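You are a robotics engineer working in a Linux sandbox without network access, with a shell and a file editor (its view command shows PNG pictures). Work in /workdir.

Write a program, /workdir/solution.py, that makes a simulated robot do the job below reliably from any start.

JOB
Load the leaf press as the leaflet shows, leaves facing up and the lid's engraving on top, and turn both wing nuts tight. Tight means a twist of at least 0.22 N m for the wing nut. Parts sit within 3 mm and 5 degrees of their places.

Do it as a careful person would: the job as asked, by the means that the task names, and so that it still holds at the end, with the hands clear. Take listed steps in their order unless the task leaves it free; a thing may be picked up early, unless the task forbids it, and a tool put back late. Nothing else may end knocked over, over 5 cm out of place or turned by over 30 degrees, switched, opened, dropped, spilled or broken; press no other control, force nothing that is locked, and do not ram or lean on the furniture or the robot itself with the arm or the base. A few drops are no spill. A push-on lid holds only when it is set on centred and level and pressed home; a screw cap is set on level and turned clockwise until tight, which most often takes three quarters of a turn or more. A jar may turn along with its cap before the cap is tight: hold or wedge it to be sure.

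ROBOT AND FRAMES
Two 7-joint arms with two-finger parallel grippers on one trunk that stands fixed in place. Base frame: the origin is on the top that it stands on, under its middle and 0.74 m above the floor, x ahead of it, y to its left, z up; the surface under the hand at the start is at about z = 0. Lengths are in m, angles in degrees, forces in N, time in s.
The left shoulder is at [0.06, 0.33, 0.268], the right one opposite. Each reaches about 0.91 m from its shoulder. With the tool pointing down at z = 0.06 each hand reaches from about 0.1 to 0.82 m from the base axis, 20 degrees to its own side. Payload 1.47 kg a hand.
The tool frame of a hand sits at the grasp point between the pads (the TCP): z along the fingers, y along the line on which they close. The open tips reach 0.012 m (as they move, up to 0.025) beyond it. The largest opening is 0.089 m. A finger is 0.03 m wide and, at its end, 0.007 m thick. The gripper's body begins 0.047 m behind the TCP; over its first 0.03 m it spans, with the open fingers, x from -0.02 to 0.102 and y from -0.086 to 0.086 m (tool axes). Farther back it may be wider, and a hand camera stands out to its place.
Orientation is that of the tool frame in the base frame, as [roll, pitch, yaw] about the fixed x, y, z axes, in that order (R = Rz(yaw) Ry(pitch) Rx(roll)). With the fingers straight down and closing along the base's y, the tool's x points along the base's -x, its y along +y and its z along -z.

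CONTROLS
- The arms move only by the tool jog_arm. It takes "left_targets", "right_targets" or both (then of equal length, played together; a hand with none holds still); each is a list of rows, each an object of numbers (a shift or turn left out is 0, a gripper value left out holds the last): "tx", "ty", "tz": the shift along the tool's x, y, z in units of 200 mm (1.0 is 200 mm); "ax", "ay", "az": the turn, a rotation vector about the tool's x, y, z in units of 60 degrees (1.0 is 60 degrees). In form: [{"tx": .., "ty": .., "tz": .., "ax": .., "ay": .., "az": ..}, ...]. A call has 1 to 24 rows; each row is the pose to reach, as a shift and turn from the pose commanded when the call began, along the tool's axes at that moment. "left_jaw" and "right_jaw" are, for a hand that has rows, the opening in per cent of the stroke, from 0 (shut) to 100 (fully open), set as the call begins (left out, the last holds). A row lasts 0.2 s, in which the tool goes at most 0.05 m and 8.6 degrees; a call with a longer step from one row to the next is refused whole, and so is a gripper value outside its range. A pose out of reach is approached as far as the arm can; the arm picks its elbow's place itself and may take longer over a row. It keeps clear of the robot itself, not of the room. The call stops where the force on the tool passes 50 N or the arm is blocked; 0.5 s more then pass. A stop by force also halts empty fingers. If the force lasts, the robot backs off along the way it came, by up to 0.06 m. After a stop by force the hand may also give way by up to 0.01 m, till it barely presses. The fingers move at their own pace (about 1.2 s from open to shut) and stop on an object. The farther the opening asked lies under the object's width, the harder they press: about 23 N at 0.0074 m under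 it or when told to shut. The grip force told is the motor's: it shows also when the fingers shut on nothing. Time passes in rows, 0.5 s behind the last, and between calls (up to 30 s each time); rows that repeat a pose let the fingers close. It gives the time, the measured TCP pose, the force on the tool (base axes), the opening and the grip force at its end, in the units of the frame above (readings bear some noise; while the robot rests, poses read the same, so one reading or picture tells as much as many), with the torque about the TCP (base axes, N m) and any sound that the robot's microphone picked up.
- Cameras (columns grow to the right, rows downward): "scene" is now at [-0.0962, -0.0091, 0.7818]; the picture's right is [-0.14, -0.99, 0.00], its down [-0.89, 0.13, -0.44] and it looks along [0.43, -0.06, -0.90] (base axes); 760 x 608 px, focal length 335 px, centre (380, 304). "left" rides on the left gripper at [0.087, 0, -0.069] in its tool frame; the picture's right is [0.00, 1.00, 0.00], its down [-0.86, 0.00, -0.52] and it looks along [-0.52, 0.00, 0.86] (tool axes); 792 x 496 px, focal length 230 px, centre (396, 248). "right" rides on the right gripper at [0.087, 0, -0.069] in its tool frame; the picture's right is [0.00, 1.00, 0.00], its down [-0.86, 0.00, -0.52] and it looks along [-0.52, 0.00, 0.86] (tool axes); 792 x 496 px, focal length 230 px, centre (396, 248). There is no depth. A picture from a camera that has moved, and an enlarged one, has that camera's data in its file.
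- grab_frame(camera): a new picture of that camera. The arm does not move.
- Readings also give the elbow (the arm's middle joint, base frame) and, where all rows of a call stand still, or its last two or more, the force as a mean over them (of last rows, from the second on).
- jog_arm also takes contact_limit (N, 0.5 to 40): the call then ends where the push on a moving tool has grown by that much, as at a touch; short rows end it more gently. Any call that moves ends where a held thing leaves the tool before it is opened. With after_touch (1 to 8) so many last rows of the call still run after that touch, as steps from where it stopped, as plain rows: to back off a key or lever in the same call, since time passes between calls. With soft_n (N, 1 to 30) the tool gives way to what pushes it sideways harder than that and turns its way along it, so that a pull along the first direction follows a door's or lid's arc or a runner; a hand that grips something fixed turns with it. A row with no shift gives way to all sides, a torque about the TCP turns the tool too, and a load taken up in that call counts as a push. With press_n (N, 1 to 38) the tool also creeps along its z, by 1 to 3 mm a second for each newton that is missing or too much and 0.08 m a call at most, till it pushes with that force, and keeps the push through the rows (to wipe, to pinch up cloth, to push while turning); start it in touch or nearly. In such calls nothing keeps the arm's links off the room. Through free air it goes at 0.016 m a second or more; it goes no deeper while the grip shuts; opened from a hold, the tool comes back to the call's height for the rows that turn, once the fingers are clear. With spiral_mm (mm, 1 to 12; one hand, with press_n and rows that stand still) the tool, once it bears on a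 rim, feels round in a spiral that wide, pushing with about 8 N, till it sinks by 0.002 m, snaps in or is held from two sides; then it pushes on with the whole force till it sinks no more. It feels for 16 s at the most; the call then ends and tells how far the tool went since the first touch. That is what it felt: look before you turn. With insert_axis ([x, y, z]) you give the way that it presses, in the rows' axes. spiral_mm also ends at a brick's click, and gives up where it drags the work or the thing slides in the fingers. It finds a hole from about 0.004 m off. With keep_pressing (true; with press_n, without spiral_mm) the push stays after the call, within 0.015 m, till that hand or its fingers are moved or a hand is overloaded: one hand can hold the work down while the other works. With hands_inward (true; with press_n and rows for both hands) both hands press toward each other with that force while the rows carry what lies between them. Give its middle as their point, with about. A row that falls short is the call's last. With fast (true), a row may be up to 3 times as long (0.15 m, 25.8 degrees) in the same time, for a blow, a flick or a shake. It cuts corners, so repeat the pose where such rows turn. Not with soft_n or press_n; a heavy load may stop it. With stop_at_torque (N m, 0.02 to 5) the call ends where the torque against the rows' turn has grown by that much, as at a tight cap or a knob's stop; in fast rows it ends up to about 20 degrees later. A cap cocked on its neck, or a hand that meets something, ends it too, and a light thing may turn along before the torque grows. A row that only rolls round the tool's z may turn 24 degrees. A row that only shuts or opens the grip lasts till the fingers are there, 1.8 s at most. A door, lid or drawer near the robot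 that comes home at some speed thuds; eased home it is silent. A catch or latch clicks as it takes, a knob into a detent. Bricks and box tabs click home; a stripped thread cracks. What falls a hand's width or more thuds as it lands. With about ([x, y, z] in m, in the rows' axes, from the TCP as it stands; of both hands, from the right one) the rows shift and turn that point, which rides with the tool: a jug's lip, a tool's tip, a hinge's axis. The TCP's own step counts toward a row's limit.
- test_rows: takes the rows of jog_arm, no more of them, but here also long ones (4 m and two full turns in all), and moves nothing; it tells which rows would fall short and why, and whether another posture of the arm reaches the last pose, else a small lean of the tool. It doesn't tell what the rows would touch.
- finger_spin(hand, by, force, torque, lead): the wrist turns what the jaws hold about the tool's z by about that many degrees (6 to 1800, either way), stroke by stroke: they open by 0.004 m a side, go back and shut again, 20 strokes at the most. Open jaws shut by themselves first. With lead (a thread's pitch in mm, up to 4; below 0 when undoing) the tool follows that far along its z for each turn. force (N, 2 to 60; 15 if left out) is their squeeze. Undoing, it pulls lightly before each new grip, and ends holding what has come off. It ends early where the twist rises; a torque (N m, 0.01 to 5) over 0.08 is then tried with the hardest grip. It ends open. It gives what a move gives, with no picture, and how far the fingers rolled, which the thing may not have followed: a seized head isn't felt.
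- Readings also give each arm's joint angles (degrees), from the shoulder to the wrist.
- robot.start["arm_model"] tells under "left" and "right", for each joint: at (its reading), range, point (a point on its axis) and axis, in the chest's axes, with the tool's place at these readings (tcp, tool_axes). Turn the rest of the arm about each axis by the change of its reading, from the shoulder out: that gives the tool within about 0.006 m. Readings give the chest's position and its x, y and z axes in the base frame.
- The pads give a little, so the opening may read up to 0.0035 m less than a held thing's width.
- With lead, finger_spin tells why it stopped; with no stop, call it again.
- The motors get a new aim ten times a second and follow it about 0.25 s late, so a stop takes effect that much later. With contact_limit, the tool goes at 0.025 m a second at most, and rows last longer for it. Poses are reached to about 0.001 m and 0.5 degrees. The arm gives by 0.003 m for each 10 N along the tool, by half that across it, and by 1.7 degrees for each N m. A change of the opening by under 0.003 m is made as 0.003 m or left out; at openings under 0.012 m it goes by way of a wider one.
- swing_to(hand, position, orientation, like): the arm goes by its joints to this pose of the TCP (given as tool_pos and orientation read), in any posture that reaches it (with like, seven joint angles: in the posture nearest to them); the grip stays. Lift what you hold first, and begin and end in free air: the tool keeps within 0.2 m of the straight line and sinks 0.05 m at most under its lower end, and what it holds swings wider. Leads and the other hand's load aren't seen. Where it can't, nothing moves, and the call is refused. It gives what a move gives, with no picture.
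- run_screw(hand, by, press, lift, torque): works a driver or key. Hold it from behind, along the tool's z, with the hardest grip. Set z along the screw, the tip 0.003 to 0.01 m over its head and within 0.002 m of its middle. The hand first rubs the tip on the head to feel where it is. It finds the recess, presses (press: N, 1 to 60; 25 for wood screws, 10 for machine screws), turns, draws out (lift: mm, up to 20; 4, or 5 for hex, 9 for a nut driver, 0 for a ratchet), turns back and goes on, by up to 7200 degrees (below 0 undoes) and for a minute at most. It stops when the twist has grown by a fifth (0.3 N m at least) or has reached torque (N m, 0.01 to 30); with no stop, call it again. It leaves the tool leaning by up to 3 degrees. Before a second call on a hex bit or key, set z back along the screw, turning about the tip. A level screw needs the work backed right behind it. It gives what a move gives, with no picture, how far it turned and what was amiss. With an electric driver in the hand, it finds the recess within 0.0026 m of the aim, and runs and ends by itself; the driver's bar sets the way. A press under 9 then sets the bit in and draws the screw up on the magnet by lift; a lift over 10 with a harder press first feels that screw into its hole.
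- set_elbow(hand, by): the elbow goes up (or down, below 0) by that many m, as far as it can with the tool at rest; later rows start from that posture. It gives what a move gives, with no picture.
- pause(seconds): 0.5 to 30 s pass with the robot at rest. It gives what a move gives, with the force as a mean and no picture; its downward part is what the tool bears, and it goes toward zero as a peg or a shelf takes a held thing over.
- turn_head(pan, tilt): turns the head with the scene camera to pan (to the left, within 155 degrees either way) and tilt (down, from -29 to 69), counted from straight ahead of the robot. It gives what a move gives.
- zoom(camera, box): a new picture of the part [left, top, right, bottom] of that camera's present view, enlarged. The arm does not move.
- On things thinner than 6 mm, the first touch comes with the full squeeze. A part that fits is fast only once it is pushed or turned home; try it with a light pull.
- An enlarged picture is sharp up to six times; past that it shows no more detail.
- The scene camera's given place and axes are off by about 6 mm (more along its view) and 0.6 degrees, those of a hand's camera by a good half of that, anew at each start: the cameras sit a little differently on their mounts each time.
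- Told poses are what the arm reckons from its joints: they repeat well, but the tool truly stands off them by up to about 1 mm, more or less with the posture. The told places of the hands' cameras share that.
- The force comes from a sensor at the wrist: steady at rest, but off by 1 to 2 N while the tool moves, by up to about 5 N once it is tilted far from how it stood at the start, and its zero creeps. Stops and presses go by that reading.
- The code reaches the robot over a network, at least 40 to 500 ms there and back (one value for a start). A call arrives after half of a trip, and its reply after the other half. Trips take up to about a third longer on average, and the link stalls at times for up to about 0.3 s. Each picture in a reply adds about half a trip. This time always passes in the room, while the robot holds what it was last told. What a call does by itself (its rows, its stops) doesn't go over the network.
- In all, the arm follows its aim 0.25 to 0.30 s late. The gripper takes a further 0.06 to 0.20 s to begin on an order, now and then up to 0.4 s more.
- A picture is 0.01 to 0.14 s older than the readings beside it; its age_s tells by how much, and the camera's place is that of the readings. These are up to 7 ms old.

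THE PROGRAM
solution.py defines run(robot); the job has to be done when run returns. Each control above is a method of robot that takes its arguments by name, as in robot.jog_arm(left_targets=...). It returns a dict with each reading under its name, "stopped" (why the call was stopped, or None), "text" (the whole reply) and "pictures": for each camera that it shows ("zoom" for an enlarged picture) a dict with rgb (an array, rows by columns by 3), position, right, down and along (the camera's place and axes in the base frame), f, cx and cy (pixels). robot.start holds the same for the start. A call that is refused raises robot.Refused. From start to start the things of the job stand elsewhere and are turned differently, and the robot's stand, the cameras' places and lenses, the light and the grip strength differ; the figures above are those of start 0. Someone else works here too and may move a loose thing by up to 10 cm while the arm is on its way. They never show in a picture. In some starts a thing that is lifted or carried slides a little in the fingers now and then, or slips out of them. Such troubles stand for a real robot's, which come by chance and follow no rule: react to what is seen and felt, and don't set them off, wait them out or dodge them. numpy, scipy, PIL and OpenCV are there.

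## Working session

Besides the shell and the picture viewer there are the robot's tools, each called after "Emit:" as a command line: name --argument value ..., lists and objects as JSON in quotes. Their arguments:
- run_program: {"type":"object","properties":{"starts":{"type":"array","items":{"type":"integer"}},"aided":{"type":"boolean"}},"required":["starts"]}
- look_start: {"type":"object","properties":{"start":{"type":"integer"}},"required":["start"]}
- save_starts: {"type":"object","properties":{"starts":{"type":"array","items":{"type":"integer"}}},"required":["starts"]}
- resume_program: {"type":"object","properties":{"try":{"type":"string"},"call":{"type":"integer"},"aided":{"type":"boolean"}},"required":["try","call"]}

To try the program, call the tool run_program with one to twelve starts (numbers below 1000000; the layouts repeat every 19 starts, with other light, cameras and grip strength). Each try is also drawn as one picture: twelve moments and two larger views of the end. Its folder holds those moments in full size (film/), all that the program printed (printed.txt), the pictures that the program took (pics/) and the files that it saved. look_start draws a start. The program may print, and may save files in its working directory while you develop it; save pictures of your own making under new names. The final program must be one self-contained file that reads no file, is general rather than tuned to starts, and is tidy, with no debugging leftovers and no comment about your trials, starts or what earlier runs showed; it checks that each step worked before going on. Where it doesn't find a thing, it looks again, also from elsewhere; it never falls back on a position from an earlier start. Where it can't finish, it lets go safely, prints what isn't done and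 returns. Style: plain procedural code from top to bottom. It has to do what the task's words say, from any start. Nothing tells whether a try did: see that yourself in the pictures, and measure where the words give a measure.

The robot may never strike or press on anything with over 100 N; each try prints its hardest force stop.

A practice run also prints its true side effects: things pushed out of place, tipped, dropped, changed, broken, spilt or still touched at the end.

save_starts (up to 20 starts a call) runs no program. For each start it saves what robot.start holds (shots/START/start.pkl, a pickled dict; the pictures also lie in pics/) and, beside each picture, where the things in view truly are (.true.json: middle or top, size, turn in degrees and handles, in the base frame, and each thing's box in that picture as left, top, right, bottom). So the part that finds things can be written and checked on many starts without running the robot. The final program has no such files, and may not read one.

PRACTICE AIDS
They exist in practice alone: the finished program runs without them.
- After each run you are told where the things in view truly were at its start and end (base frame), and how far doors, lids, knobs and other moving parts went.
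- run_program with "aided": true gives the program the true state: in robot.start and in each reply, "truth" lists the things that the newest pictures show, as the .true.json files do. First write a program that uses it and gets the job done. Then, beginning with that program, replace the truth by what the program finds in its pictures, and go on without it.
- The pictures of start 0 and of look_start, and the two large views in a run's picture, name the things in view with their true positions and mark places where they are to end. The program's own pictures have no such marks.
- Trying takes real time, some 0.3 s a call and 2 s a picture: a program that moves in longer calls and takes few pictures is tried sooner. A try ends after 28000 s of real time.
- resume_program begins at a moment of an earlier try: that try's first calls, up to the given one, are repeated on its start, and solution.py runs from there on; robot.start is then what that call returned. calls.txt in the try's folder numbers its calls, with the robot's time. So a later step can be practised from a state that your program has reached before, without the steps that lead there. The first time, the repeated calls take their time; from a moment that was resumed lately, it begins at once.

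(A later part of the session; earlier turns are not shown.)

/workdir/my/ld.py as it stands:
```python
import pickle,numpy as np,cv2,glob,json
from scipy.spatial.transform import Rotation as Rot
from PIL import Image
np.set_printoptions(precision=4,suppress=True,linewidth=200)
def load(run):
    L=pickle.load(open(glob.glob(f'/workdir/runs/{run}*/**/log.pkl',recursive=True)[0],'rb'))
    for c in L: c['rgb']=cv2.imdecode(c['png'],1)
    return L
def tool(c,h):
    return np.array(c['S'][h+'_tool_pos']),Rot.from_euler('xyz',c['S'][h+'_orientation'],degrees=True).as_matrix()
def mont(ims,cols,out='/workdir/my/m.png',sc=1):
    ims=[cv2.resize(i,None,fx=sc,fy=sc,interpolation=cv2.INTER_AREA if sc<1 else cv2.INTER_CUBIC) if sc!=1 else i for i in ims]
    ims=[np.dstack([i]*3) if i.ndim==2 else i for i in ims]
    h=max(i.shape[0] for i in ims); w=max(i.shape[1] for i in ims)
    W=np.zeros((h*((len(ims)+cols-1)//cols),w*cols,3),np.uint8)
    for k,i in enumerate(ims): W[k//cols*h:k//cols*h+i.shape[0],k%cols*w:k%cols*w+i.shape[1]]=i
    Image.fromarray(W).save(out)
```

Emit:
run_program --starts '[2,5,8,14,17,18]' --aided true

```text
start 2: the program ran to its end; ended at 61 s after 55 calls; force stops 0; side effects: none; picture: runs/013_start2/film.png
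truly, at the start (base frame, m): press base middle [0.117, -0.138, 0.032], turned 80.0 degrees; felt pad middle [0.423, 0.137, 0.024], turned -90.0 degrees; red leaf blotter middle [0.325, -0.287, 0.024], turned -90.0 degrees; yellow leaf blotter middle [0.227, 0.137, 0.024], turned -90.0 degrees; green leaf blotter middle [0.423, -0.287, 0.024], turned -90.0 degrees; felt pad middle [0.227, -0.287, 0.024], turned -90.0 degrees; press lid middle [0.325, 0.137, 0.027], turned -90.0 degrees; steel washer middle [0.23, -0.049, 0.02], turned -90.0 degrees; steel washer middle [0.23, -0.101, 0.02], turned -90.0 degrees; wing nut middle [0.466, 0.015, 0.016], turned -177.0 degrees; wing nut middle [0.483, -0.061, 0.008], turned 15.0 degrees; leaf press leaflet middle [0.614, -0.075, 0.133], turned -90.0 degrees; teal project board middle [0.325, -0.075, 0.011], turned -90.0 degrees; letter n block middle [0.4, 0.268, 0.021], turned -84.0 degrees; letter y block middle [0.325, 0.268, 0.021], turned -84.0 degrees; letter o block middle [0.4, 0.33, 0.021], turned -95.0 degrees
truly, at the end (base frame, m): press base middle [0.117, -0.138, 0.032], turned 80.0 degrees; felt pad middle [0.423, 0.137, 0.024], turned -90.0 degrees; red leaf blotter middle [0.325, -0.287, 0.024], turned -90.0 degrees; yellow leaf blotter middle [0.227, 0.137, 0.024], turned -90.0 degrees; green leaf blotter middle [0.423, -0.287, 0.024], turned -90.0 degrees; felt pad middle [0.227, -0.287, 0.024], turned -90.0 degrees; press lid middle [0.325, 0.137, 0.027], turned -90.0 degrees; steel washer middle [0.23, -0.049, 0.02], turned -90.0 degrees; steel washer middle [0.23, -0.101, 0.02], turned -90.0 degrees; wing nut middle [0.466, 0.015, 0.016], turned -177.0 degrees; wing nut middle [0.483, -0.061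, 0.008], turned 15.0 degrees; teal project board middle [0.325, -0.075, 0.011], turned -90.0 degrees; letter h block middle [0.25, 0.268, 0.021], turned -95.0 degrees; letter y block middle [0.325, 0.268, 0.021], turned -84.0 degrees; letter n block middle [0.4, 0.268, 0.021], turned -84.0 degrees; leaf press leaflet middle [0.614, -0.075, 0.133], turned -90.0 degrees
02226072] -> [0.3651, 0.1375, 0.26] [-179.9, 0.0, 0.0] [31.2, -22.2, 1.0, 133.5, 0.3, 68.7, 32.0] None 29.7
move left [0.365 0.137 0.26 ] -> [0.3651, 0.1373, 0.2604] [-179.8, 0.0, -90.1] [44.3, -22.8, -10.5, 133.6, -4.4, 68.7, -53.8] [-0.2, -0.1, -0.1] 0.0889 None []
move left [0.365 0.137 0.26 ] -> [0.3651, 0.1364, 0.2595] [179.9, -0.1, -155.1] [56.3, -23.7, -20.8, 133.3, -8.7, 69.5, -114.8] [-0.2, -0.4, 0.1] 0.0889 None []
move left [0.365 0.137 0.12 ] -> [0.3645, 0.1369, 0.1204] [179.9, -0.2, -155.0] [56.0, -12.0, -23.9, 148.0, -6.8, 43.4, -117.4] [-0.2, -0.3, 0.1] 0.0889 None []
move left [0.365 0.137 0.12 ] -> [0.3646, 0.1371, 0.12] [179.9, -0.3, -89.8] [47.5, -11.5, -15.4, 148.3, -4.1, 42.7, -54.5] [0.0, -0.2, -0.2] 0.0889 None []
move left [0.365 0.137 0.12 ] -> [0.3656, 0.1371, 0.1195] [-180.0, 0.0, 0.0] [39.8, -11.0, -7.6, 148.2, -2.2, 42.7, 34.0] [0.0, -0.3, -0.1] 0.0889 None []
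swing left [0.353 0.095 0.331] [38.73127904385581, -10, 0, 130, 0, 60, 38.73127904385581] -> [0.3531, 0.0956, 0.331] [-179.9, -0.2, 0.0] [37.9, -20.2, 0.8, 120.2, 0.1, 79.9, 38.6] None 44.5
swing left [0.466 0.102 0.231] [29.317536577346676, -10, 0, 130, 0, 60, -60.68246342265333] -> [0.4663, 0.1029, 0.2312] [179.9, 0.1, -89.8] [34.1, -0.7, -4.8, 117.2, -0.1, 63.7, -60.5] None 47.6
move left [0.346 0.102 0.231] -> [0.3458, 0.1018, 0.2302] [-179.7, 0.0, -90.2] [32.8, -20.3, 5.3, 136.9, 1.9, 63.2, -53.2] [0.1, 0.2, 0.1] 0.0889 None []
move left [ 0.406 -0.028  0.231] -> [0.4057, -0.0276, 0.2327] [179.7, -0.2, -90.1] [35.3, 5.2, 10.9, 110.1, -0.7, 64.8, -43.6] [-0.2, -0.1, -0.4] 0.0889 None []
swing left [0.483 0.026 0.231] [35.70390029677067, -10, 0, 130, 0, 60, -54.29609970322933] -> [0.4822, 0.0256, 0.2313] [179.8, 0.0, -90.0] [34.9, 9.7, 1.0, 104.5, 0.0, 66.0, -54.2] None 54.0
move left [0.363 0.026 0.231] -> [0.3645, 0.0256, 0.23] [-179.8, 0.0, -89.9] [38.9, -7.5, 5.9, 124.8, 0.7, 62.5, -45.4] [-0.1, -0.1, -0.3] 0.0889 None []
move left [ 0.423 -0.104  0.231] -> [0.4226, -0.1034, 0.2304] [-179.9, 0.1, -89.9] [42.3, 18.5, 9.3, 93.1, -3.3, 68.7, -37.6] [-0.4, -0.1, -0.1] 0.0889 None []
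swing left [ 0.117 -0.091  0.211] [82.28949971454917, -10, 0, 130, 0, 60, -7.710500285450848] -> [0.1167, -0.0909, 0.2111] [-179.9, -0.1, -90.1] [80.4, -7.4, 2.0, 128.0, 0.1, 59.3, -7.8] None 59.5
swing left [ 0.23  -0.048  0.131] [65.7848610139685, -10, 0, 130, 0, 60, -24.21513898603149] -> [0.2309, -0.0483, 0.131] [179.8, 0.1, -90.0] [71.4, -2.2, -5.8, 136.7, -0.1, 45.7, -24.3] None 61.0

start 5: the program ran to its end; ended at 61 s after 55 calls; force stops 0; side effects: none; picture: runs/013_start5/film.png
truly, at the start (base frame, m): press base middle [0.321, -0.209, 0.041], turned -97.0 degrees; felt pad middle [0.435, -0.009, 0.024], turned -97.0 degrees; red leaf blotter middle [0.285, -0.418, 0.024], turned -97.0 degrees; yellow leaf blotter middle [0.241, 0.015, 0.024], turned -97.0 degrees; green leaf blotter middle [0.382, -0.43, 0.024], turned -97.0 degrees; felt pad middle [0.188, -0.406, 0.024], turned -97.0 degrees; press lid middle [0.338, 0.003, 0.027], turned -97.0 degrees; steel washer middle [0.22, -0.17, 0.02], turned -97.0 degrees; steel washer middle [0.214, -0.221, 0.02], turned -97.0 degrees; wing nut middle [0.255, -0.117, 0.016], turned 113.0 degrees; wing nut middle [0.474, -0.167, 0.008], turned -172.0 degrees; leaf press leaflet middle [0.618, -0.196, 0.133], turned -89.0 degrees; teal project board middle [0.312, -0.207, 0.011], turned -97.0 degrees; letter n block middle [0.4, 0.168, 0.021], turned -84.0 degrees; letter y block middle [0.325, 0.168, 0.021], turned -84.0 degrees; letter o block middle [0.4, 0.23, 0.021], turned -95.0 degrees
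truly, at the end (base frame, m): press base middle [0.321, -0.209, 0.041], turned -97.0 degrees; felt pad middle [0.435, -0.009, 0.024], turned -97.0 degrees; red leaf blotter middle [0.285, -0.418, 0.024], turned -97.0 degrees; yellow leaf blotter middle [0.241, 0.015, 0.024], turned -97.0 degrees; green leaf blotter middle [0.382, -0.43, 0.024], turned -97.0 degrees; felt pad middle [0.188, -0.406, 0.024], turned -97.0 degrees; press lid middle [0.338, 0.003, 0.027], turned -97.0 degrees; steel washer middle [0.22, -0.17, 0.02], turned -97.0 degrees; steel washer middle [0.214, -0.221, 0.02], turned -97.0 degrees; wing nut middle [0.255, -0.117, 0.016], turned 113.0 degrees; wing nut middle [0.474, -0.167, 0.008], turned -172.0 degrees; teal project board middle [0.312, -0.207, 0.011], turned -97.0 degrees; letter h block middle [0.25, 0.168, 0.021], turned -95.0 degrees; letter y block middle [0.325, 0.168, 0.021], turned -84.0 degrees; leaf press leaflet middle [0.618, -0.196, 0.133], turned -89.0 degrees; letter n block middle [0.4, 0.168, 0.021], turned -84.0 degrees
, 60, 48.06152497074842] -> [0.352, 0.0047, 0.2597] [-179.7, 0.0, 0.1] [44.3, -7.1, 3.7, 119.4, 0.3, 67.9, 47.9] None 29.2
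move left [0.352 0.005 0.26 ] -> [0.3518, 0.0049, 0.2601] [180.0, -0.3, -90.0] [47.7, -7.5, 0.2, 119.9, 0.3, 67.4, -42.2] [0.1, 0.4, 0.0] 0.089 None []
move left [0.352 0.005 0.26 ] -> [0.3518, 0.0051, 0.2601] [179.9, 0.0, -155.2] [50.3, -7.3, -2.2, 119.6, -0.3, 67.7, -106.9] [0.1, 0.0, 0.0] 0.089 None []
move left [0.352 0.005 0.12 ] -> [0.3523, 0.0052, 0.1202] [179.8, -0.1, -155.0] [49.3, 2.9, -1.3, 132.8, 0.1, 44.6, -107.1] [0.2, 0.4, -0.4] 0.089 None []
move left [0.352 0.005 0.12 ] -> [0.3524, 0.005, 0.1197] [-179.8, -0.2, -89.8] [49.6, 2.6, -1.5, 133.3, 0.1, 43.7, -41.8] [0.0, 0.5, -0.2] 0.089 None []
move left [0.352 0.005 0.12 ] -> [0.3521, 0.005, 0.1198] [179.8, -0.2, -0.1] [50.0, 2.6, -1.9, 133.2, 0.1, 43.9, 47.9] [0.2, 0.1, 0.0] 0.089 None []
swing left [ 0.353 -0.037  0.331] [51.397354127522796, -10, 0, 130, 0, 60, 51.39735412752279] -> [0.353, -0.037, 0.3312] [179.8, 0.1, -0.2] [50.0, -2.0, 1.2, 102.2, 0.2, 79.7, 51.0] None 43.7
swing left [ 0.255 -0.03   0.231] [61.557071375636646, -10, 0, 130, 0, 60, -28.44292862436336] -> [0.2542, -0.0299, 0.231] [-179.8, -0.1, -90.0] [61.8, -11.6, -0.2, 128.9, -0.1, 62.6, -28.3] None 46.3
move left [ 0.365 -0.03   0.231] -> [0.3647, -0.0305, 0.2308] [180.0, 0.0, -90.0] [55.6, 0.5, -5.8, 115.9, 0.1, 63.6, -40.3] [-0.3, 0.1, -0.1] 0.089 None []
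move left [ 0.195 -0.16   0.231] -> [0.1963, -0.1593, 0.2313] [180.0, 0.0, -90.0] [67.1, 7.3, 7.7, 107.7, -1.0, 65.2, -14.8] [0.5, 0.3, -0.6] 0.089 None []
swing left [ 0.474 -0.08   0.231] [44.72186733270364, -10, 0, 130, 0, 60, -45.27813266729635] -> [0.4757, -0.0792, 0.2308] [179.9, 0.0, -90.0] [45.6, 22.1, -1.3, 87.5, 0.6, 70.5, -45.8] None 52.7
move left [ 0.354 -0.08   0.231] -> [0.3528, -0.0803, 0.2309] [-179.9, 0.0, -90.0] [51.4, 6.4, 3.3, 108.8, -0.5, 64.7, -35.1] [0.1, -0.2, -0.2] 0.089 None []
move left [ 0.414 -0.21   0.231] -> [0.4135, -0.21, 0.2324] [180.0, 0.0, -90.0] [53.9, 37.1, 4.7, 64.3, -2.9, 78.8, -31.8] [0.1, -0.2, -0.1] 0.089 None []
swing left [ 0.321 -0.162  0.211] [62.054594749477566, -10, 0, 130, 0, 60, -27.94540525052244] -> [0.3208, -0.1623, 0.2103] [180.0, 0.1, -89.9] [60.1, 17.6, 2.3, 97.4, -0.8, 65.2, -27.3] None 58.9
swing left [ 0.217  -0.1685  0.131 ] [72.51844815731198, -10, 0, 130, 0, 60, -17.48155184268802] -> [0.2166, -0.1685, 0.1313] [-179.9, 0.2, -89.9] [72.3, 16.3, 0.3, 112.9, -0.3, 51.0, -17.1] None 60.4

start 8: the program ran to its end; ended at 57 s after 55 calls; force stops 0; side effects: none; picture: runs/013_start8/film.png
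truly, at the start (base frame, m): press base middle [0.363, -0.124, 0.041], turned -98.0 degrees; felt pad middle [0.405, 0.087, 0.024], turned -86.0 degrees; red leaf blotter middle [0.336, -0.343, 0.024], turned -86.0 degrees; yellow leaf blotter middle [0.21, 0.074, 0.024], turned -86.0 degrees; green leaf blotter middle [0.434, -0.336, 0.024], turned -86.0 degrees; felt pad middle [0.238, -0.349, 0.024], turned -86.0 degrees; press lid middle [0.308, 0.08, 0.027], turned -86.0 degrees; steel washer middle [0.225, -0.112, 0.02], turned -86.0 degrees; steel washer middle [0.229, -0.164, 0.02], turned -86.0 degrees; wing nut middle [0.168, -0.214, 0.01], turned -30.0 degrees; wing nut middle [0.467, -0.165, 0.015], turned -115.0 degrees; leaf press leaflet middle [0.61, -0.067, 0.133], turned -91.0 degrees; teal project board middle [0.322, -0.131, 0.011], turned -86.0 degrees; letter n block middle [0.4, 0.268, 0.021], turned -84.0 degrees; letter y block middle [0.325, 0.268, 0.021], turned -84.0 degrees; letter o block middle [0.4, 0.33, 0.021], turned -95.0 degrees
truly, at the end (base frame, m): press base middle [0.363, -0.124, 0.041], turned -98.0 degrees; felt pad middle [0.405, 0.087, 0.024], turned -86.0 degrees; red leaf blotter middle [0.336, -0.343, 0.024], turned -86.0 degrees; yellow leaf blotter middle [0.21, 0.074, 0.024], turned -86.0 degrees; green leaf blotter middle [0.434, -0.336, 0.024], turned -86.0 degrees; felt pad middle [0.238, -0.349, 0.024], turned -86.0 degrees; press lid middle [0.308, 0.08, 0.027], turned -86.0 degrees; steel washer middle [0.225, -0.112, 0.02], turned -86.0 degrees; steel washer middle [0.229, -0.164, 0.02], turned -86.0 degrees; wing nut middle [0.168, -0.214, 0.01], turned -30.0 degrees; wing nut middle [0.467,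 -0.165, 0.015], turned -115.0 degrees; teal project board middle [0.322, -0.131, 0.011], turned -86.0 degrees; leaf press leaflet middle [0.61, -0.067, 0.133], turned -91.0 degrees; letter h block middle [0.25, 0.268, 0.021], turned -95.0 degrees; letter y block middle [0.325, 0.268, 0.021], turned -84.0 degrees; letter n block middle [0.4, 0.268, 0.021], turned -84.0 degrees
154.7, -0.4, 73.0, -82.4] [0.2, 0.0, -0.5] 0.0888 None []
move right [ 0.243 -0.171  0.231] -> [0.2421, -0.1709, 0.2307] [179.8, 0.1, 90.1] [19.7, -50.9, 17.2, 154.8, 13.5, 75.1, -62.8] [0.1, -0.4, -0.1] 0.0888 None []
swing right [0.3, -0.58, 0.34] [-46.169139327907416, -10, 0, 130, 0, 60, -136.16913932790743] -> [0.3009, -0.5794, 0.3399] [179.8, 0.0, 90.3] [-43.3, -25.7, -2.1, 123.2, -0.8, 82.3, -135.4] None 29.4
swing left [0.362, 0.08099999999999999, 0.26] [39.50569405547103, -10, 0, 130, 0, 60, 39.505694055471025] -> [0.3621, 0.0806, 0.2601] [179.8, 0.0, -0.1] [37.8, -16.2, 1.5, 128.3, 0.6, 67.8, 39.0] None 33.0
move left [0.362 0.081 0.26 ] -> [0.362, 0.0811, 0.2597] [179.9, 0.2, -90.1] [47.1, -16.1, -6.8, 128.1, -2.1, 68.1, -48.7] [0.5, 0.2, 0.5] 0.0888 None []
move left [0.362 0.081 0.26 ] -> [0.3622, 0.0813, 0.2601] [-180.0, 0.3, -154.7] [56.8, -17.0, -15.5, 128.4, -5.1, 67.9, -110.9] [0.1, 0.1, 0.1] 0.0888 None []
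move left [0.362 0.081 0.12 ] -> [0.3614, 0.0806, 0.1198] [-180.0, -0.2, -155.1] [56.1, -5.4, -16.6, 142.2, -2.0, 43.1, -114.0] [-0.2, 0.1, 0.4] 0.0888 None []
move left [0.362 0.081 0.12 ] -> [0.3616, 0.0809, 0.1199] [-180.0, -0.1, -89.9] [51.0, -5.5, -11.5, 142.5, -1.5, 42.8, -49.2] [0.0, 0.4, 0.0] 0.0888 None []
move left [0.362 0.081 0.12 ] -> [0.3622, 0.0811, 0.1203] [179.9, -0.1, 0.1] [44.3, -5.4, -4.8, 142.4, -0.7, 42.9, 40.1] [0.0, 0.1, 0.1] 0.0888 None []
swing left [0.353 0.039 0.331] [44.80378234410608, -10, 0, 130, 0, 60, 44.80378234410608] -> [0.3527, 0.0392, 0.3307] [179.9, -0.2, -0.2] [44.8, -13.1, 0.0, 113.9, -0.1, 78.9, 44.7] None 47.4
swing left [ 0.467 -0.078  0.231] [45.07030153467473, -10, 0, 130, 0, 60, -44.92969846532526] -> [0.467, -0.078, 0.2308] [180.0, 0.0, -90.2] [42.3, 20.6, 3.4, 89.7, -1.3, 69.7, -44.3] None 50.2
move left [ 0.347 -0.078  0.231] -> [0.3468, -0.0777, 0.2305] [-179.8, 0.0, -90.0] [47.3, 5.3, 7.9, 110.3, -1.0, 64.3, -34.4] [0.3, 0.0, 0.1] 0.0888 None []
move left [ 0.407 -0.208  0.231] -> [0.4075, -0.2084, 0.2312] [179.7, 0.3, -89.6] [53.5, 36.3, 5.8, 65.7, -3.4, 78.5, -30.7] [0.2, 0.2, 0.2] 0.0888 None []
swing left [ 0.363 -0.077  0.211] [53.33335810996103, -10, 0, 130, 0, 60, -36.66664189003896] -> [0.3626, -0.0767, 0.2108] [-179.9, -0.1, -90.1] [47.4, 7.9, 6.2, 110.4, -0.9, 61.7, -36.1] None 55.0
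swing left [ 0.227 -0.111  0.131] [69.25908445308296, -10, 0, 130, 0, 60, -20.74091554691705] -> [0.2269, -0.111, 0.1311] [-179.9, 0.1, -90.2] [66.3, 7.5, 3.1, 124.8, -0.7, 47.7, -20.3] None 56.5

start 14: the program ran to its end; ended at 75 s after 55 calls; force stops 0; side effects: none; picture: runs/013_start14/film.png
truly, at the start (base frame, m): press base middle [0.339, -0.107, 0.041], turned -90.0 degrees; felt pad middle [0.425, 0.106, 0.024], turned -90.0 degrees; red leaf blotter middle [0.33, -0.319, 0.024], turned -90.0 degrees; yellow leaf blotter middle [0.229, 0.104, 0.024], turned -90.0 degrees; green leaf blotter middle [0.428, -0.318, 0.024], turned -90.0 degrees; felt pad middle [0.232, -0.32, 0.024], turned -90.0 degrees; press lid middle [0.327, 0.105, 0.027], turned -90.0 degrees; steel washer middle [0.234, -0.082, 0.02], turned -90.0 degrees; steel washer middle [0.234, -0.134, 0.02], turned -90.0 degrees; wing nut middle [0.465, -0.164, 0.016], turned 49.0 degrees; wing nut middle [0.171, -0.306, 0.008], turned -69.0 degrees; leaf press leaflet middle [0.614, -0.075, 0.133], turned -90.0 degrees; teal project board middle [0.329, -0.107, 0.011], turned -90.0 degrees; letter n block middle [0.4, 0.268, 0.021], turned -84.0 degrees
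truly, at the end (base frame, m): press base middle [0.339, -0.107, 0.041], turned -90.0 degrees; felt pad middle [0.425, 0.106, 0.024], turned -90.0 degrees; red leaf blotter middle [0.33, -0.319, 0.024], turned -90.0 degrees; yellow leaf blotter middle [0.229, 0.104, 0.024], turned -90.0 degrees; green leaf blotter middle [0.428, -0.318, 0.024], turned -90.0 degrees; felt pad middle [0.232, -0.32, 0.024], turned -90.0 degrees; press lid middle [0.327, 0.105, 0.027], turned -90.0 degrees; steel washer middle [0.234, -0.082, 0.02], turned -90.0 degrees; steel washer middle [0.234, -0.134, 0.02], turned -90.0 degrees; wing nut middle [0.465, -0.164, 0.016], turned 49.0 degrees; wing nut middle [0.171, -0.306, 0.008], turned -69.0 degrees; teal project board middle [0.329, -0.107, 0.011], turned -90.0 degrees; letter h block middle [0.25, 0.268, 0.021], turned -95.0 degrees; leaf press leaflet middle [0.614, -0.075, 0.133], turned -90.0 degrees; letter y block middle [0.325, 0.268, 0.021], turned -84.0 degrees; letter n block middle [0.4, 0.268, 0.021], turned -84.0 degrees
48.2, -1.3, 155.0, -1.3, 72.9, -103.5] [0.1, 0.1, -0.1] 0.0888 None []
move right [ 0.291 -0.263  0.231] -> [0.2909, -0.2632, 0.2312] [180.0, 0.1, 89.9] [-2.7, -50.7, 15.0, 154.9, 11.9, 75.1, -86.0] [0.4, -0.1, -0.2] 0.0888 None []
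swing right [0.3, -0.58, 0.34] [-46.169139327907416, -10, 0, 130, 0, 60, -136.16913932790743] -> [0.3005, -0.5793, 0.3401] [-179.8, 0.0, 90.0] [-43.0, -25.5, -2.3, 123.0, -1.1, 82.7, -134.9] None 37.5
swing left [0.369, 0.105, 0.26] [36.060434996848485, -10, 0, 130, 0, 60, 36.06043499684847] -> [0.3691, 0.1049, 0.2599] [179.9, 0.0, 0.1] [33.7, -18.0, 2.0, 129.9, 0.8, 68.0, 35.4] None 41.3
move left [0.369 0.105 0.26 ] -> [0.369, 0.1045, 0.2604] [179.9, -0.1, -90.3] [44.4, -18.1, -7.5, 129.8, -2.4, 68.2, -52.1] [0.1, 0.0, 0.0] 0.0888 None []
move left [0.369 0.105 0.26 ] -> [0.3689, 0.1053, 0.26] [180.0, 0.3, -154.9] [55.0, -19.0, -16.8, 130.0, -6.1, 68.2, -113.5] [0.3, 0.1, 0.0] 0.0888 None []
move left [0.369 0.105 0.12 ] -> [0.369, 0.1054, 0.12] [179.7, -0.1, -154.8] [54.4, -7.2, -18.4, 143.9, -3.5, 43.4, -116.1] [0.4, 0.0, 0.3] 0.0888 None []
move left [0.369 0.105 0.12 ] -> [0.3681, 0.1053, 0.1196] [-179.9, 0.0, -90.1] [48.5, -7.3, -12.4, 144.4, -2.4, 42.7, -52.1] [-0.6, 0.3, 0.0] 0.0888 None []
move left [0.369 0.105 0.12 ] -> [0.3692, 0.1048, 0.1196] [179.7, -0.1, 0.2] [40.5, -7.0, -4.5, 144.3, -0.5, 42.5, 36.6] [0.3, 0.0, -0.2] 0.0888 None []
swing left [0.353 0.063 0.331] [42.34174776529221, -10, 0, 130, 0, 60, 42.34174776529221] -> [0.3529, 0.0629, 0.3306] [-180.0, -0.1, 0.0] [41.4, -16.1, 0.8, 116.7, 0.2, 79.3, 42.2] None 59.5
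swing left [ 0.465 -0.077  0.231] [45.14112232425934, -10, 0, 130, 0, 60, -44.858877675740644] -> [0.4648, -0.0769, 0.2307] [180.0, 0.1, -90.0] [41.7, 20.2, 4.2, 90.3, -1.7, 69.6, -43.8] None 63.2
move left [ 0.345 -0.077  0.231] -> [0.3445, -0.0772, 0.2313] [-179.8, 0.0, -90.0] [46.6, 5.0, 8.9, 110.5, -1.0, 64.4, -34.2] [0.4, 0.0, 0.0] 0.0888 None []
move left [ 0.405 -0.207  0.231] -> [0.4059, -0.2068, 0.231] [180.0, 0.1, -90.0] [53.3, 35.3, 6.1, 67.4, -3.6, 77.5, -30.9] [0.2, -0.1, -0.2] 0.0888 None []
swing left [ 0.339 -0.06   0.211] [54.420652557544635, -10, 0, 130, 0, 60, -35.57934744245537] -> [0.3387, -0.0598, 0.2111] [-179.7, -0.2, -90.0] [47.7, 2.6, 6.9, 116.9, -0.5, 60.3, -35.2] None 70.6
swing left [ 0.234 -0.081  0.131] [67.05425771040298, -10, 0, 130, 0, 60, -22.945742289597035] -> [0.2343, -0.0812, 0.1307] [-179.9, 0.1, -90.1] [53.7, 3.4, 13.5, 130.3, -1.3, 46.5, -22.1] None 73.5

start 17: the program ran to its end; ended at 59 s after 55 calls; force stops 0; side effects: none; picture: runs/013_start17/film.png
truly, at the start (base frame, m): press base middle [0.4, -0.261, 0.041], turned -45.0 degrees; felt pad middle [0.443, -0.07, 0.024], turned -89.0 degrees; red leaf blotter middle [0.349, -0.495, 0.024], turned -89.0 degrees; yellow leaf blotter middle [0.247, -0.072, 0.024], turned -89.0 degrees; green leaf blotter middle [0.447, -0.494, 0.024], turned -89.0 degrees; felt pad middle [0.251, -0.496, 0.024], turned -89.0 degrees; press lid middle [0.345, -0.071, 0.027], turned -89.0 degrees; steel washer middle [0.252, -0.258, 0.02], turned -89.0 degrees; steel washer middle [0.252, -0.31, 0.02], turned -89.0 degrees; wing nut middle [0.144, -0.451, 0.007], turned 143.0 degrees; wing nut middle [0.143, -0.515, 0.007], turned -31.0 degrees;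 letter n block middle [0.4, 0.068, 0.021], turned -84.0 degrees; leaf press leaflet middle [0.619, -0.274, 0.133], turned -91.0 degrees; letter y block middle [0.325, 0.068, 0.021], turned -84.0 degrees; letter o block middle [0.4, 0.13, 0.021], turned -95.0 degrees; teal project board middle [0.347, -0.283, 0.011], turned -89.0 degrees
truly, at the end (base frame, m): press base middle [0.4, -0.261, 0.041], turned -45.0 degrees; felt pad middle [0.443, -0.07, 0.024], turned -89.0 degrees; red leaf blotter middle [0.349, -0.495, 0.024], turned -89.0 degrees; yellow leaf blotter middle [0.247, -0.072, 0.024], turned -89.0 degrees; green leaf blotter middle [0.447, -0.494, 0.024], turned -89.0 degrees; felt pad middle [0.251, -0.496, 0.024], turned -89.0 degrees; press lid middle [0.345, -0.071, 0.027], turned -89.0 degrees; steel washer middle [0.252, -0.258, 0.02], turned -89.0 degrees; steel washer middle [0.252, -0.31, 0.02], turned -89.0 degrees; wing nut middle [0.144, -0.451, 0.007], turned 143.0 degrees; wing nut middle [0.143, -0.515, 0.007], turned -31.0 degrees; teal project board middle [0.347, -0.283, 0.011], turned -89.0 degrees; letter h block middle [0.25, 0.068, 0.021], turned -95.0 degrees; letter y block middle [0.325, 0.068, 0.021], turned -84.0 degrees; leaf press leaflet middle [0.619, -0.274, 0.133], turned -91.0 degrees; letter n block middle [0.4, 0.068, 0.021], turned -84.0 degrees
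 right [ 0.289 -0.408  0.231] -> [0.2903, -0.4073, 0.231] [-179.8, 0.1, 90.0] [-38.0, -50.0, 15.5, 154.6, 12.1, 74.8, -121.1] [0.2, -0.2, -0.3] 0.0888 None []
swing right [ 0.143 -0.602  0.231] [-73.0305856858173, -10, 0, 130, 0, 60, -163.0305856858173] -> [0.1432, -0.6025, 0.2305] [179.7, 0.0, 90.0] [-46.9, -41.0, -22.0, 149.0, -14.8, 70.4, -148.8] None 31.1
move right [ 0.253 -0.602  0.231] -> [0.2536, -0.6014, 0.2311] [-179.7, 0.0, 90.0] [-37.4, -27.8, -14.9, 141.7, -7.8, 65.6, -137.5] [0.4, 0.2, -0.3] 0.0888 None []
move right [ 0.258 -0.472  0.231] -> [0.2569, -0.4729, 0.2306] [-179.7, 0.3, 89.9] [-33.2, -48.1, -1.9, 154.9, -1.9, 73.1, -123.8] [0.3, -0.1, -0.6] 0.0888 None []
swing right [0.3, -0.58, 0.34] [-46.169139327907416, -10, 0, 130, 0, 60, -136.16913932790743] -> [0.2996, -0.579, 0.3404] [-180.0, 0.0, 89.9] [-43.1, -25.8, -2.3, 123.2, -1.1, 82.5, -135.0] None 36.2
swing left [0.38699999999999996, -0.07099999999999998, 0.26] [50.8040863036571, -10, 0, 130, 0, 60, 50.8040863036571] -> [0.3868, -0.0715, 0.2599] [-179.9, 0.1, -0.1] [43.4, 8.3, 8.0, 101.7, -1.2, 70.2, 51.6] None 40.0
move left [ 0.387 -0.071  0.26 ] -> [0.3876, -0.0702, 0.2602] [-179.8, -0.1, -90.1] [43.4, 7.9, 7.9, 102.2, -1.2, 69.8, -38.5] [0.1, 0.0, -0.4] 0.0888 None []
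move left [ 0.387 -0.071  0.26 ] -> [0.3863, -0.0714, 0.2598] [-179.8, -0.1, -154.7] [39.1, 8.1, 12.6, 102.2, -1.7, 69.8, -102.6] [0.1, -0.1, -0.7] 0.0888 None []
move left [ 0.387 -0.071  0.12 ] -> [0.387, -0.0703, 0.1201] [179.7, 0.2, -155.2] [41.4, 16.7, 10.0, 114.7, -4.1, 49.2, -101.5] [0.2, -0.4, -0.1] 0.0888 None []
move left [ 0.387 -0.071  0.12 ] -> [0.3867, -0.0707, 0.1201] [179.8, 0.0, -89.6] [47.8, 16.4, 3.2, 114.8, -0.9, 48.9, -38.2] [0.1, -0.3, -0.6] 0.0888 None []
move left [ 0.387 -0.071  0.12 ] -> [0.3877, -0.0716, 0.1198] [179.9, -0.1, -0.1] [59.8, 16.6, -9.6, 114.9, 3.7, 48.6, 48.0] [-0.1, 0.1, -0.6] 0.0888 None []
swing left [ 0.353 -0.113  0.331] [56.51936781098696, -10, 0, 130, 0, 60, 56.51936781098695] -> [0.3533, -0.1131, 0.3313] [-180.0, -0.2, -0.2] [56.8, 10.5, -0.3, 87.0, -0.1, 82.3, 56.4] None 54.6
swing left [ 0.4   -0.214  0.211] [57.9946167919165, -10, 0, 130, 0, 60, -32.005383208083515] -> [0.4001, -0.2148, 0.2104] [-179.9, 0.2, -90.2] [56.6, 36.3, 2.3, 69.0, -1.6, 74.8, -31.3] None 57.3
swing left [ 0.252 -0.257  0.131] [71.88775824833124, -10, 0, 130, 0, 60, -18.112241751668762] -> [0.2521, -0.2574, 0.1305] [-179.8, 0.2, -90.1] [71.1, 33.9, 1.1, 86.1, -1.0, 60.1, -17.5] None 58.8

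start 18: the program ran to its end; ended at 60 s after 55 calls; force stops 0; side effects: none; picture: runs/013_start18/film.png
truly, at the start (base frame, m): press base middle [0.349, -0.153, 0.041], turned 152.0 degrees; felt pad middle [0.383, 0.034, 0.024], turned -91.0 degrees; red leaf blotter middle [0.277, -0.388, 0.024], turned -91.0 degrees; yellow leaf blotter middle [0.187, 0.037, 0.024], turned -91.0 degrees; green leaf blotter middle [0.375, -0.39, 0.024], turned -91.0 degrees; felt pad middle [0.179, -0.387, 0.024], turned -91.0 degrees; press lid middle [0.285, 0.036, 0.027], turned -91.0 degrees; steel washer middle [0.187, -0.149, 0.02], turned -91.0 degrees; steel washer middle [0.186, -0.201, 0.02], turned -91.0 degrees; wing nut middle [0.309, -0.26, 0.016], turned -66.0 degrees; wing nut middle [0.109, -0.231, 0.007], turned -140.0 degrees; leaf press leaflet middle [0.561, -0.141, 0.133], turned -89.0 degrees; teal project board middle [0.281, -0.176, 0.011], turned -91.0 degrees; letter n block middle [0.35, 0.218, 0.021], turned -84.0 degrees; letter y block middle [0.275, 0.218, 0.021], turned -84.0 degrees; letter h block middle [0.2, 0.218, 0.021], turned -95.0 degrees
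truly, at the end (base frame, m): press base middle [0.349, -0.153, 0.041], turned 152.0 degrees; felt pad middle [0.383, 0.034, 0.024], turned -91.0 degrees; red leaf blotter middle [0.277, -0.388, 0.024], turned -91.0 degrees; yellow leaf blotter middle [0.187, 0.037, 0.024], turned -91.0 degrees; green leaf blotter middle [0.375, -0.39, 0.024], turned -91.0 degrees; felt pad middle [0.179, -0.387, 0.024], turned -91.0 degrees; press lid middle [0.285, 0.036, 0.027], turned -91.0 degrees; steel washer middle [0.187, -0.149, 0.02], turned -91.0 degrees; steel washer middle [0.186, -0.201, 0.02], turned -91.0 degrees; wing nut middle [0.309, -0.26, 0.016], turned -66.0 degrees; wing nut middle [0.109, -0.231, 0.007], turned -140.0 degrees; teal project board middle [0.281, -0.176, 0.011], turned -91.0 degrees; leaf press leaflet middle [0.561, -0.141, 0.133], turned -89.0 degrees; letter h block middle [0.2, 0.218, 0.021], turned -95.0 degrees; letter y block middle [0.275, 0.218, 0.021], turned -84.0 degrees; letter n block middle [0.35, 0.218, 0.021], turned -84.0 degrees
0.4, 0.2, 0.6] 0.0887 None []
move right [ 0.274 -0.217  0.231] -> [0.2733, -0.2178, 0.2301] [179.7, 0.0, 90.3] [10.3, -50.5, 14.0, 155.3, 11.0, 74.4, -73.9] [-0.2, 0.3, 0.2] 0.0887 None []
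swing right [ 0.304 -0.318  0.231] [2.815556684211229, -10, 0, 130, 0, 60, -87.18444331578877] -> [0.3045, -0.3182, 0.2306] [-180.0, -0.2, 89.8] [3.8, -47.7, -1.0, 154.8, -0.6, 72.9, -86.4] None 30.5
move right [ 0.304 -0.318  0.231] -> [0.3032, -0.3176, 0.2311] [179.9, 0.1, 90.3] [4.0, -48.1, -0.8, 154.9, -0.7, 73.1, -86.6] [-0.6, 0.2, 0.1] 0.0887 None []
move right [ 0.254 -0.188  0.231] -> [0.2541, -0.1877, 0.2311] [-180.0, 0.2, 89.9] [15.6, -50.8, 16.5, 154.7, 13.0, 75.4, -67.1] [-0.4, -0.1, 0.1] 0.0887 None []
swing right [0.3, -0.58, 0.34] [-46.169139327907416, -10, 0, 130, 0, 60, -136.16913932790743] -> [0.2997, -0.5804, 0.3397] [179.9, -0.1, 89.9] [-43.2, -25.5, -2.4, 123.1, -0.9, 82.4, -135.2] None 35.8
swing left [0.321, 0.036000000000000004, 0.26] [48.40276977106176, -10, 0, 130, 0, 60, 48.40276977106177] -> [0.3216, 0.0362, 0.2602] [179.9, 0.2, -0.1] [46.3, -15.7, 1.7, 127.8, 0.8, 68.0, 47.6] None 39.7
move left [0.321 0.036 0.26 ] -> [0.3206, 0.0358, 0.2597] [-179.7, 0.0, -90.1] [55.1, -16.0, -5.9, 128.2, -2.0, 67.6, -39.8] [0.1, -0.3, -0.3] 0.0887 None []
move left [0.321 0.036 0.26 ] -> [0.3208, 0.0362, 0.2597] [180.0, -0.1, -154.7] [64.3, -16.3, -14.3, 127.9, -4.2, 68.0, -102.7] [0.1, -0.3, -0.4] 0.0887 None []
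move left [0.321 0.036 0.12 ] -> [0.321, 0.0366, 0.1205] [179.7, 0.1, -155.3] [63.3, -5.1, -14.8, 141.8, -2.1, 43.4, -105.3] [-0.1, -0.2, -0.3] 0.0887 None []
move left [0.321 0.036 0.12 ] -> [0.3211, 0.0354, 0.12] [179.9, -0.1, -89.7] [58.3, -5.0, -9.9, 141.9, -1.0, 42.9, -40.5] [0.2, -0.1, -0.3] 0.0887 None []
move left [0.321 0.036 0.12 ] -> [0.321, 0.0359, 0.1196] [180.0, -0.1, 0.2] [51.7, -5.0, -3.2, 142.1, -0.5, 42.8, 49.1] [0.2, -0.1, -0.4] 0.0887 None []
swing left [ 0.353 -0.006  0.331] [48.910796885502826, -10, 0, 130, 0, 60, 48.91079688550283] -> [0.3529, -0.0063, 0.3311] [179.9, -0.2, 0.0] [50.1, -6.7, -1.1, 107.4, -0.2, 79.0, 49.1] None 54.8
swing left [ 0.349 -0.106  0.211] [56.46182973086287, -10, 0, 130, 0, 60, -33.53817026913714] -> [0.3488, -0.1062, 0.2107] [-179.9, 0.2, -90.1] [51.5, 11.1, 5.4, 106.2, -1.4, 62.9, -32.6] None 57.6
swing left [ 0.1865 -0.148   0.131 ] [75.17681468934072, -10, 0, 130, 0, 60, -14.823185310659284] -> [0.1864, -0.1486, 0.1309] [-179.8, 0.2, -89.9] [72.7, 11.6, 2.7, 119.4, -1.1, 49.1, -13.9] None 59.3
```

```bash
cd /workdir; ls runs; grep -c . runs/01[3-8]*/printed.txt; grep -h -e REFUSED -e Error -e stopped runs/01[3-8]*/printed.txt | cut -c1-200
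```

```text
002_start0
003_start0
004_start0
005_start0
006_start0
007_start0
008_start0
009_start0
010_start0
011_start0
012_start0
013_start14
013_start17
013_start18
013_start2
013_start5
013_start8
runs/013_start14/printed.txt:25
runs/013_start17/printed.txt:25
runs/013_start18/printed.txt:25
runs/013_start2/printed.txt:25
runs/013_start5/printed.txt:25
runs/013_start8/printed.txt:25
```

```bash
cd /workdir/my; python -c "
from ld import *
ims=[]
for s in (2,5,17,18):
    L=load('013_start%d/'%s)
    ims+=[c['rgb'] for c in L if 'survey' in c['tag']][:2 ] if s!=2 else [c['rgb'] for c in L if 'survey' in c['tag']][2:]
print([c['tag'] for c in L])
mont(ims,2,sc=.9)"
```

```text
Traceback (most recent call last):
  File "<string>", line 5, in <module>
    L=load('013_start%d/'%s)
  File "/workdir/my/ld.py", line 6, in load
    L=pickle.load(open(glob.glob(f'/workdir/runs/{run}*/**/log.pkl',recursive=True)[0],'rb'))
                       ~~~~~~~~~~~~~~~~~~~~~~~~~~~~~~~~~~~~~~~~~~~~~~~~~~~~~~~~~~~~^^^
IndexError: list index out of range
```

View /workdir/my/m.png

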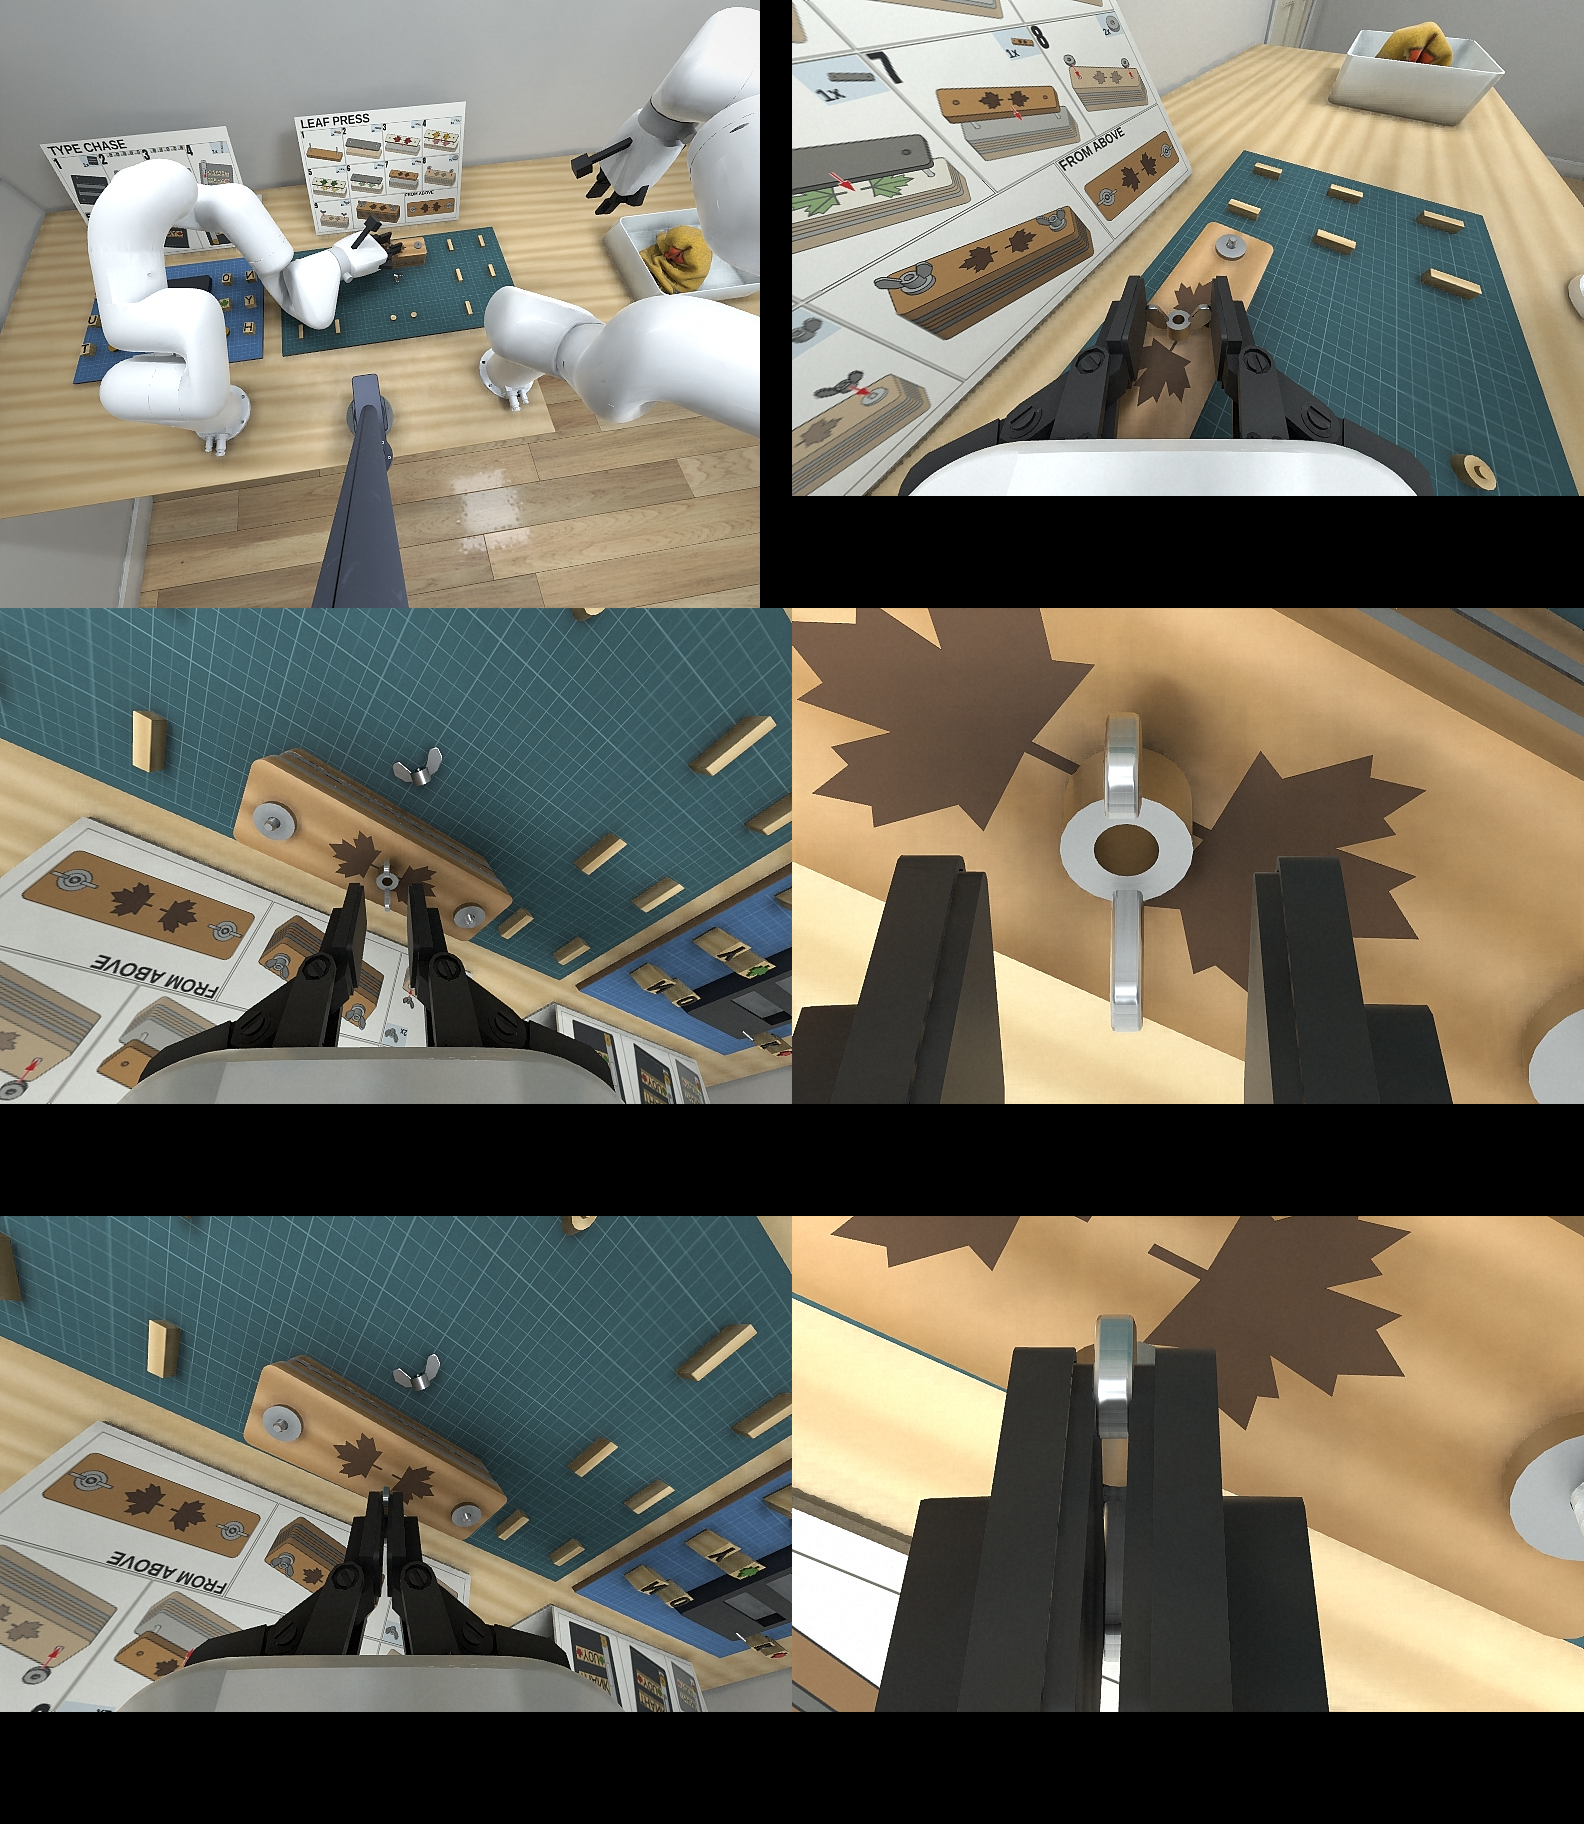

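```bash
cd /workdir/my; sed -i "s#glob.glob(f'/workdir/runs/{run}\*/\*\*/log.pkl',recursive=True)\[0\]#sorted(glob.glob(f'/workdir/runs/{run}/log.pkl')or glob.glob(f'/workdir/runs/{run}*/log.pkl'))[0]#" ld.py; rm m.png; python -c "
from ld import *
ims=[]
for s in (2,5,17):
    L=load('013_start%d'%s)
    ims+=[c['rgb'] for c in L if 'survey' in c['tag']][:2 ] if s!=2 else [c['rgb'] for c in L if 'survey' in c['tag']][2:]
print([c['tag'] for c in L])
mont(ims,2,sc=.9)"
```

```text
['right:first', 'right:cal', 'right:cal', 'right:cal', 'right:cal', 'right:cal', 'right:cal', 'right:survey', 'right:z:survey', 'right:nut', 'right:z:nut', 'right:z:nut', 'right:z:nut', 'right:nut', 'right:z:nut', 'right:z:nut', 'right:z:nut', 'left:cal', 'left:cal', 'left:cal', 'left:cal', 'left:cal', 'left:cal', 'left:survey', 'left:z:survey', 'left:base', 'left:z:bolt', 'left:z:bolt', 'left:washer', 'left:z:washer']
```

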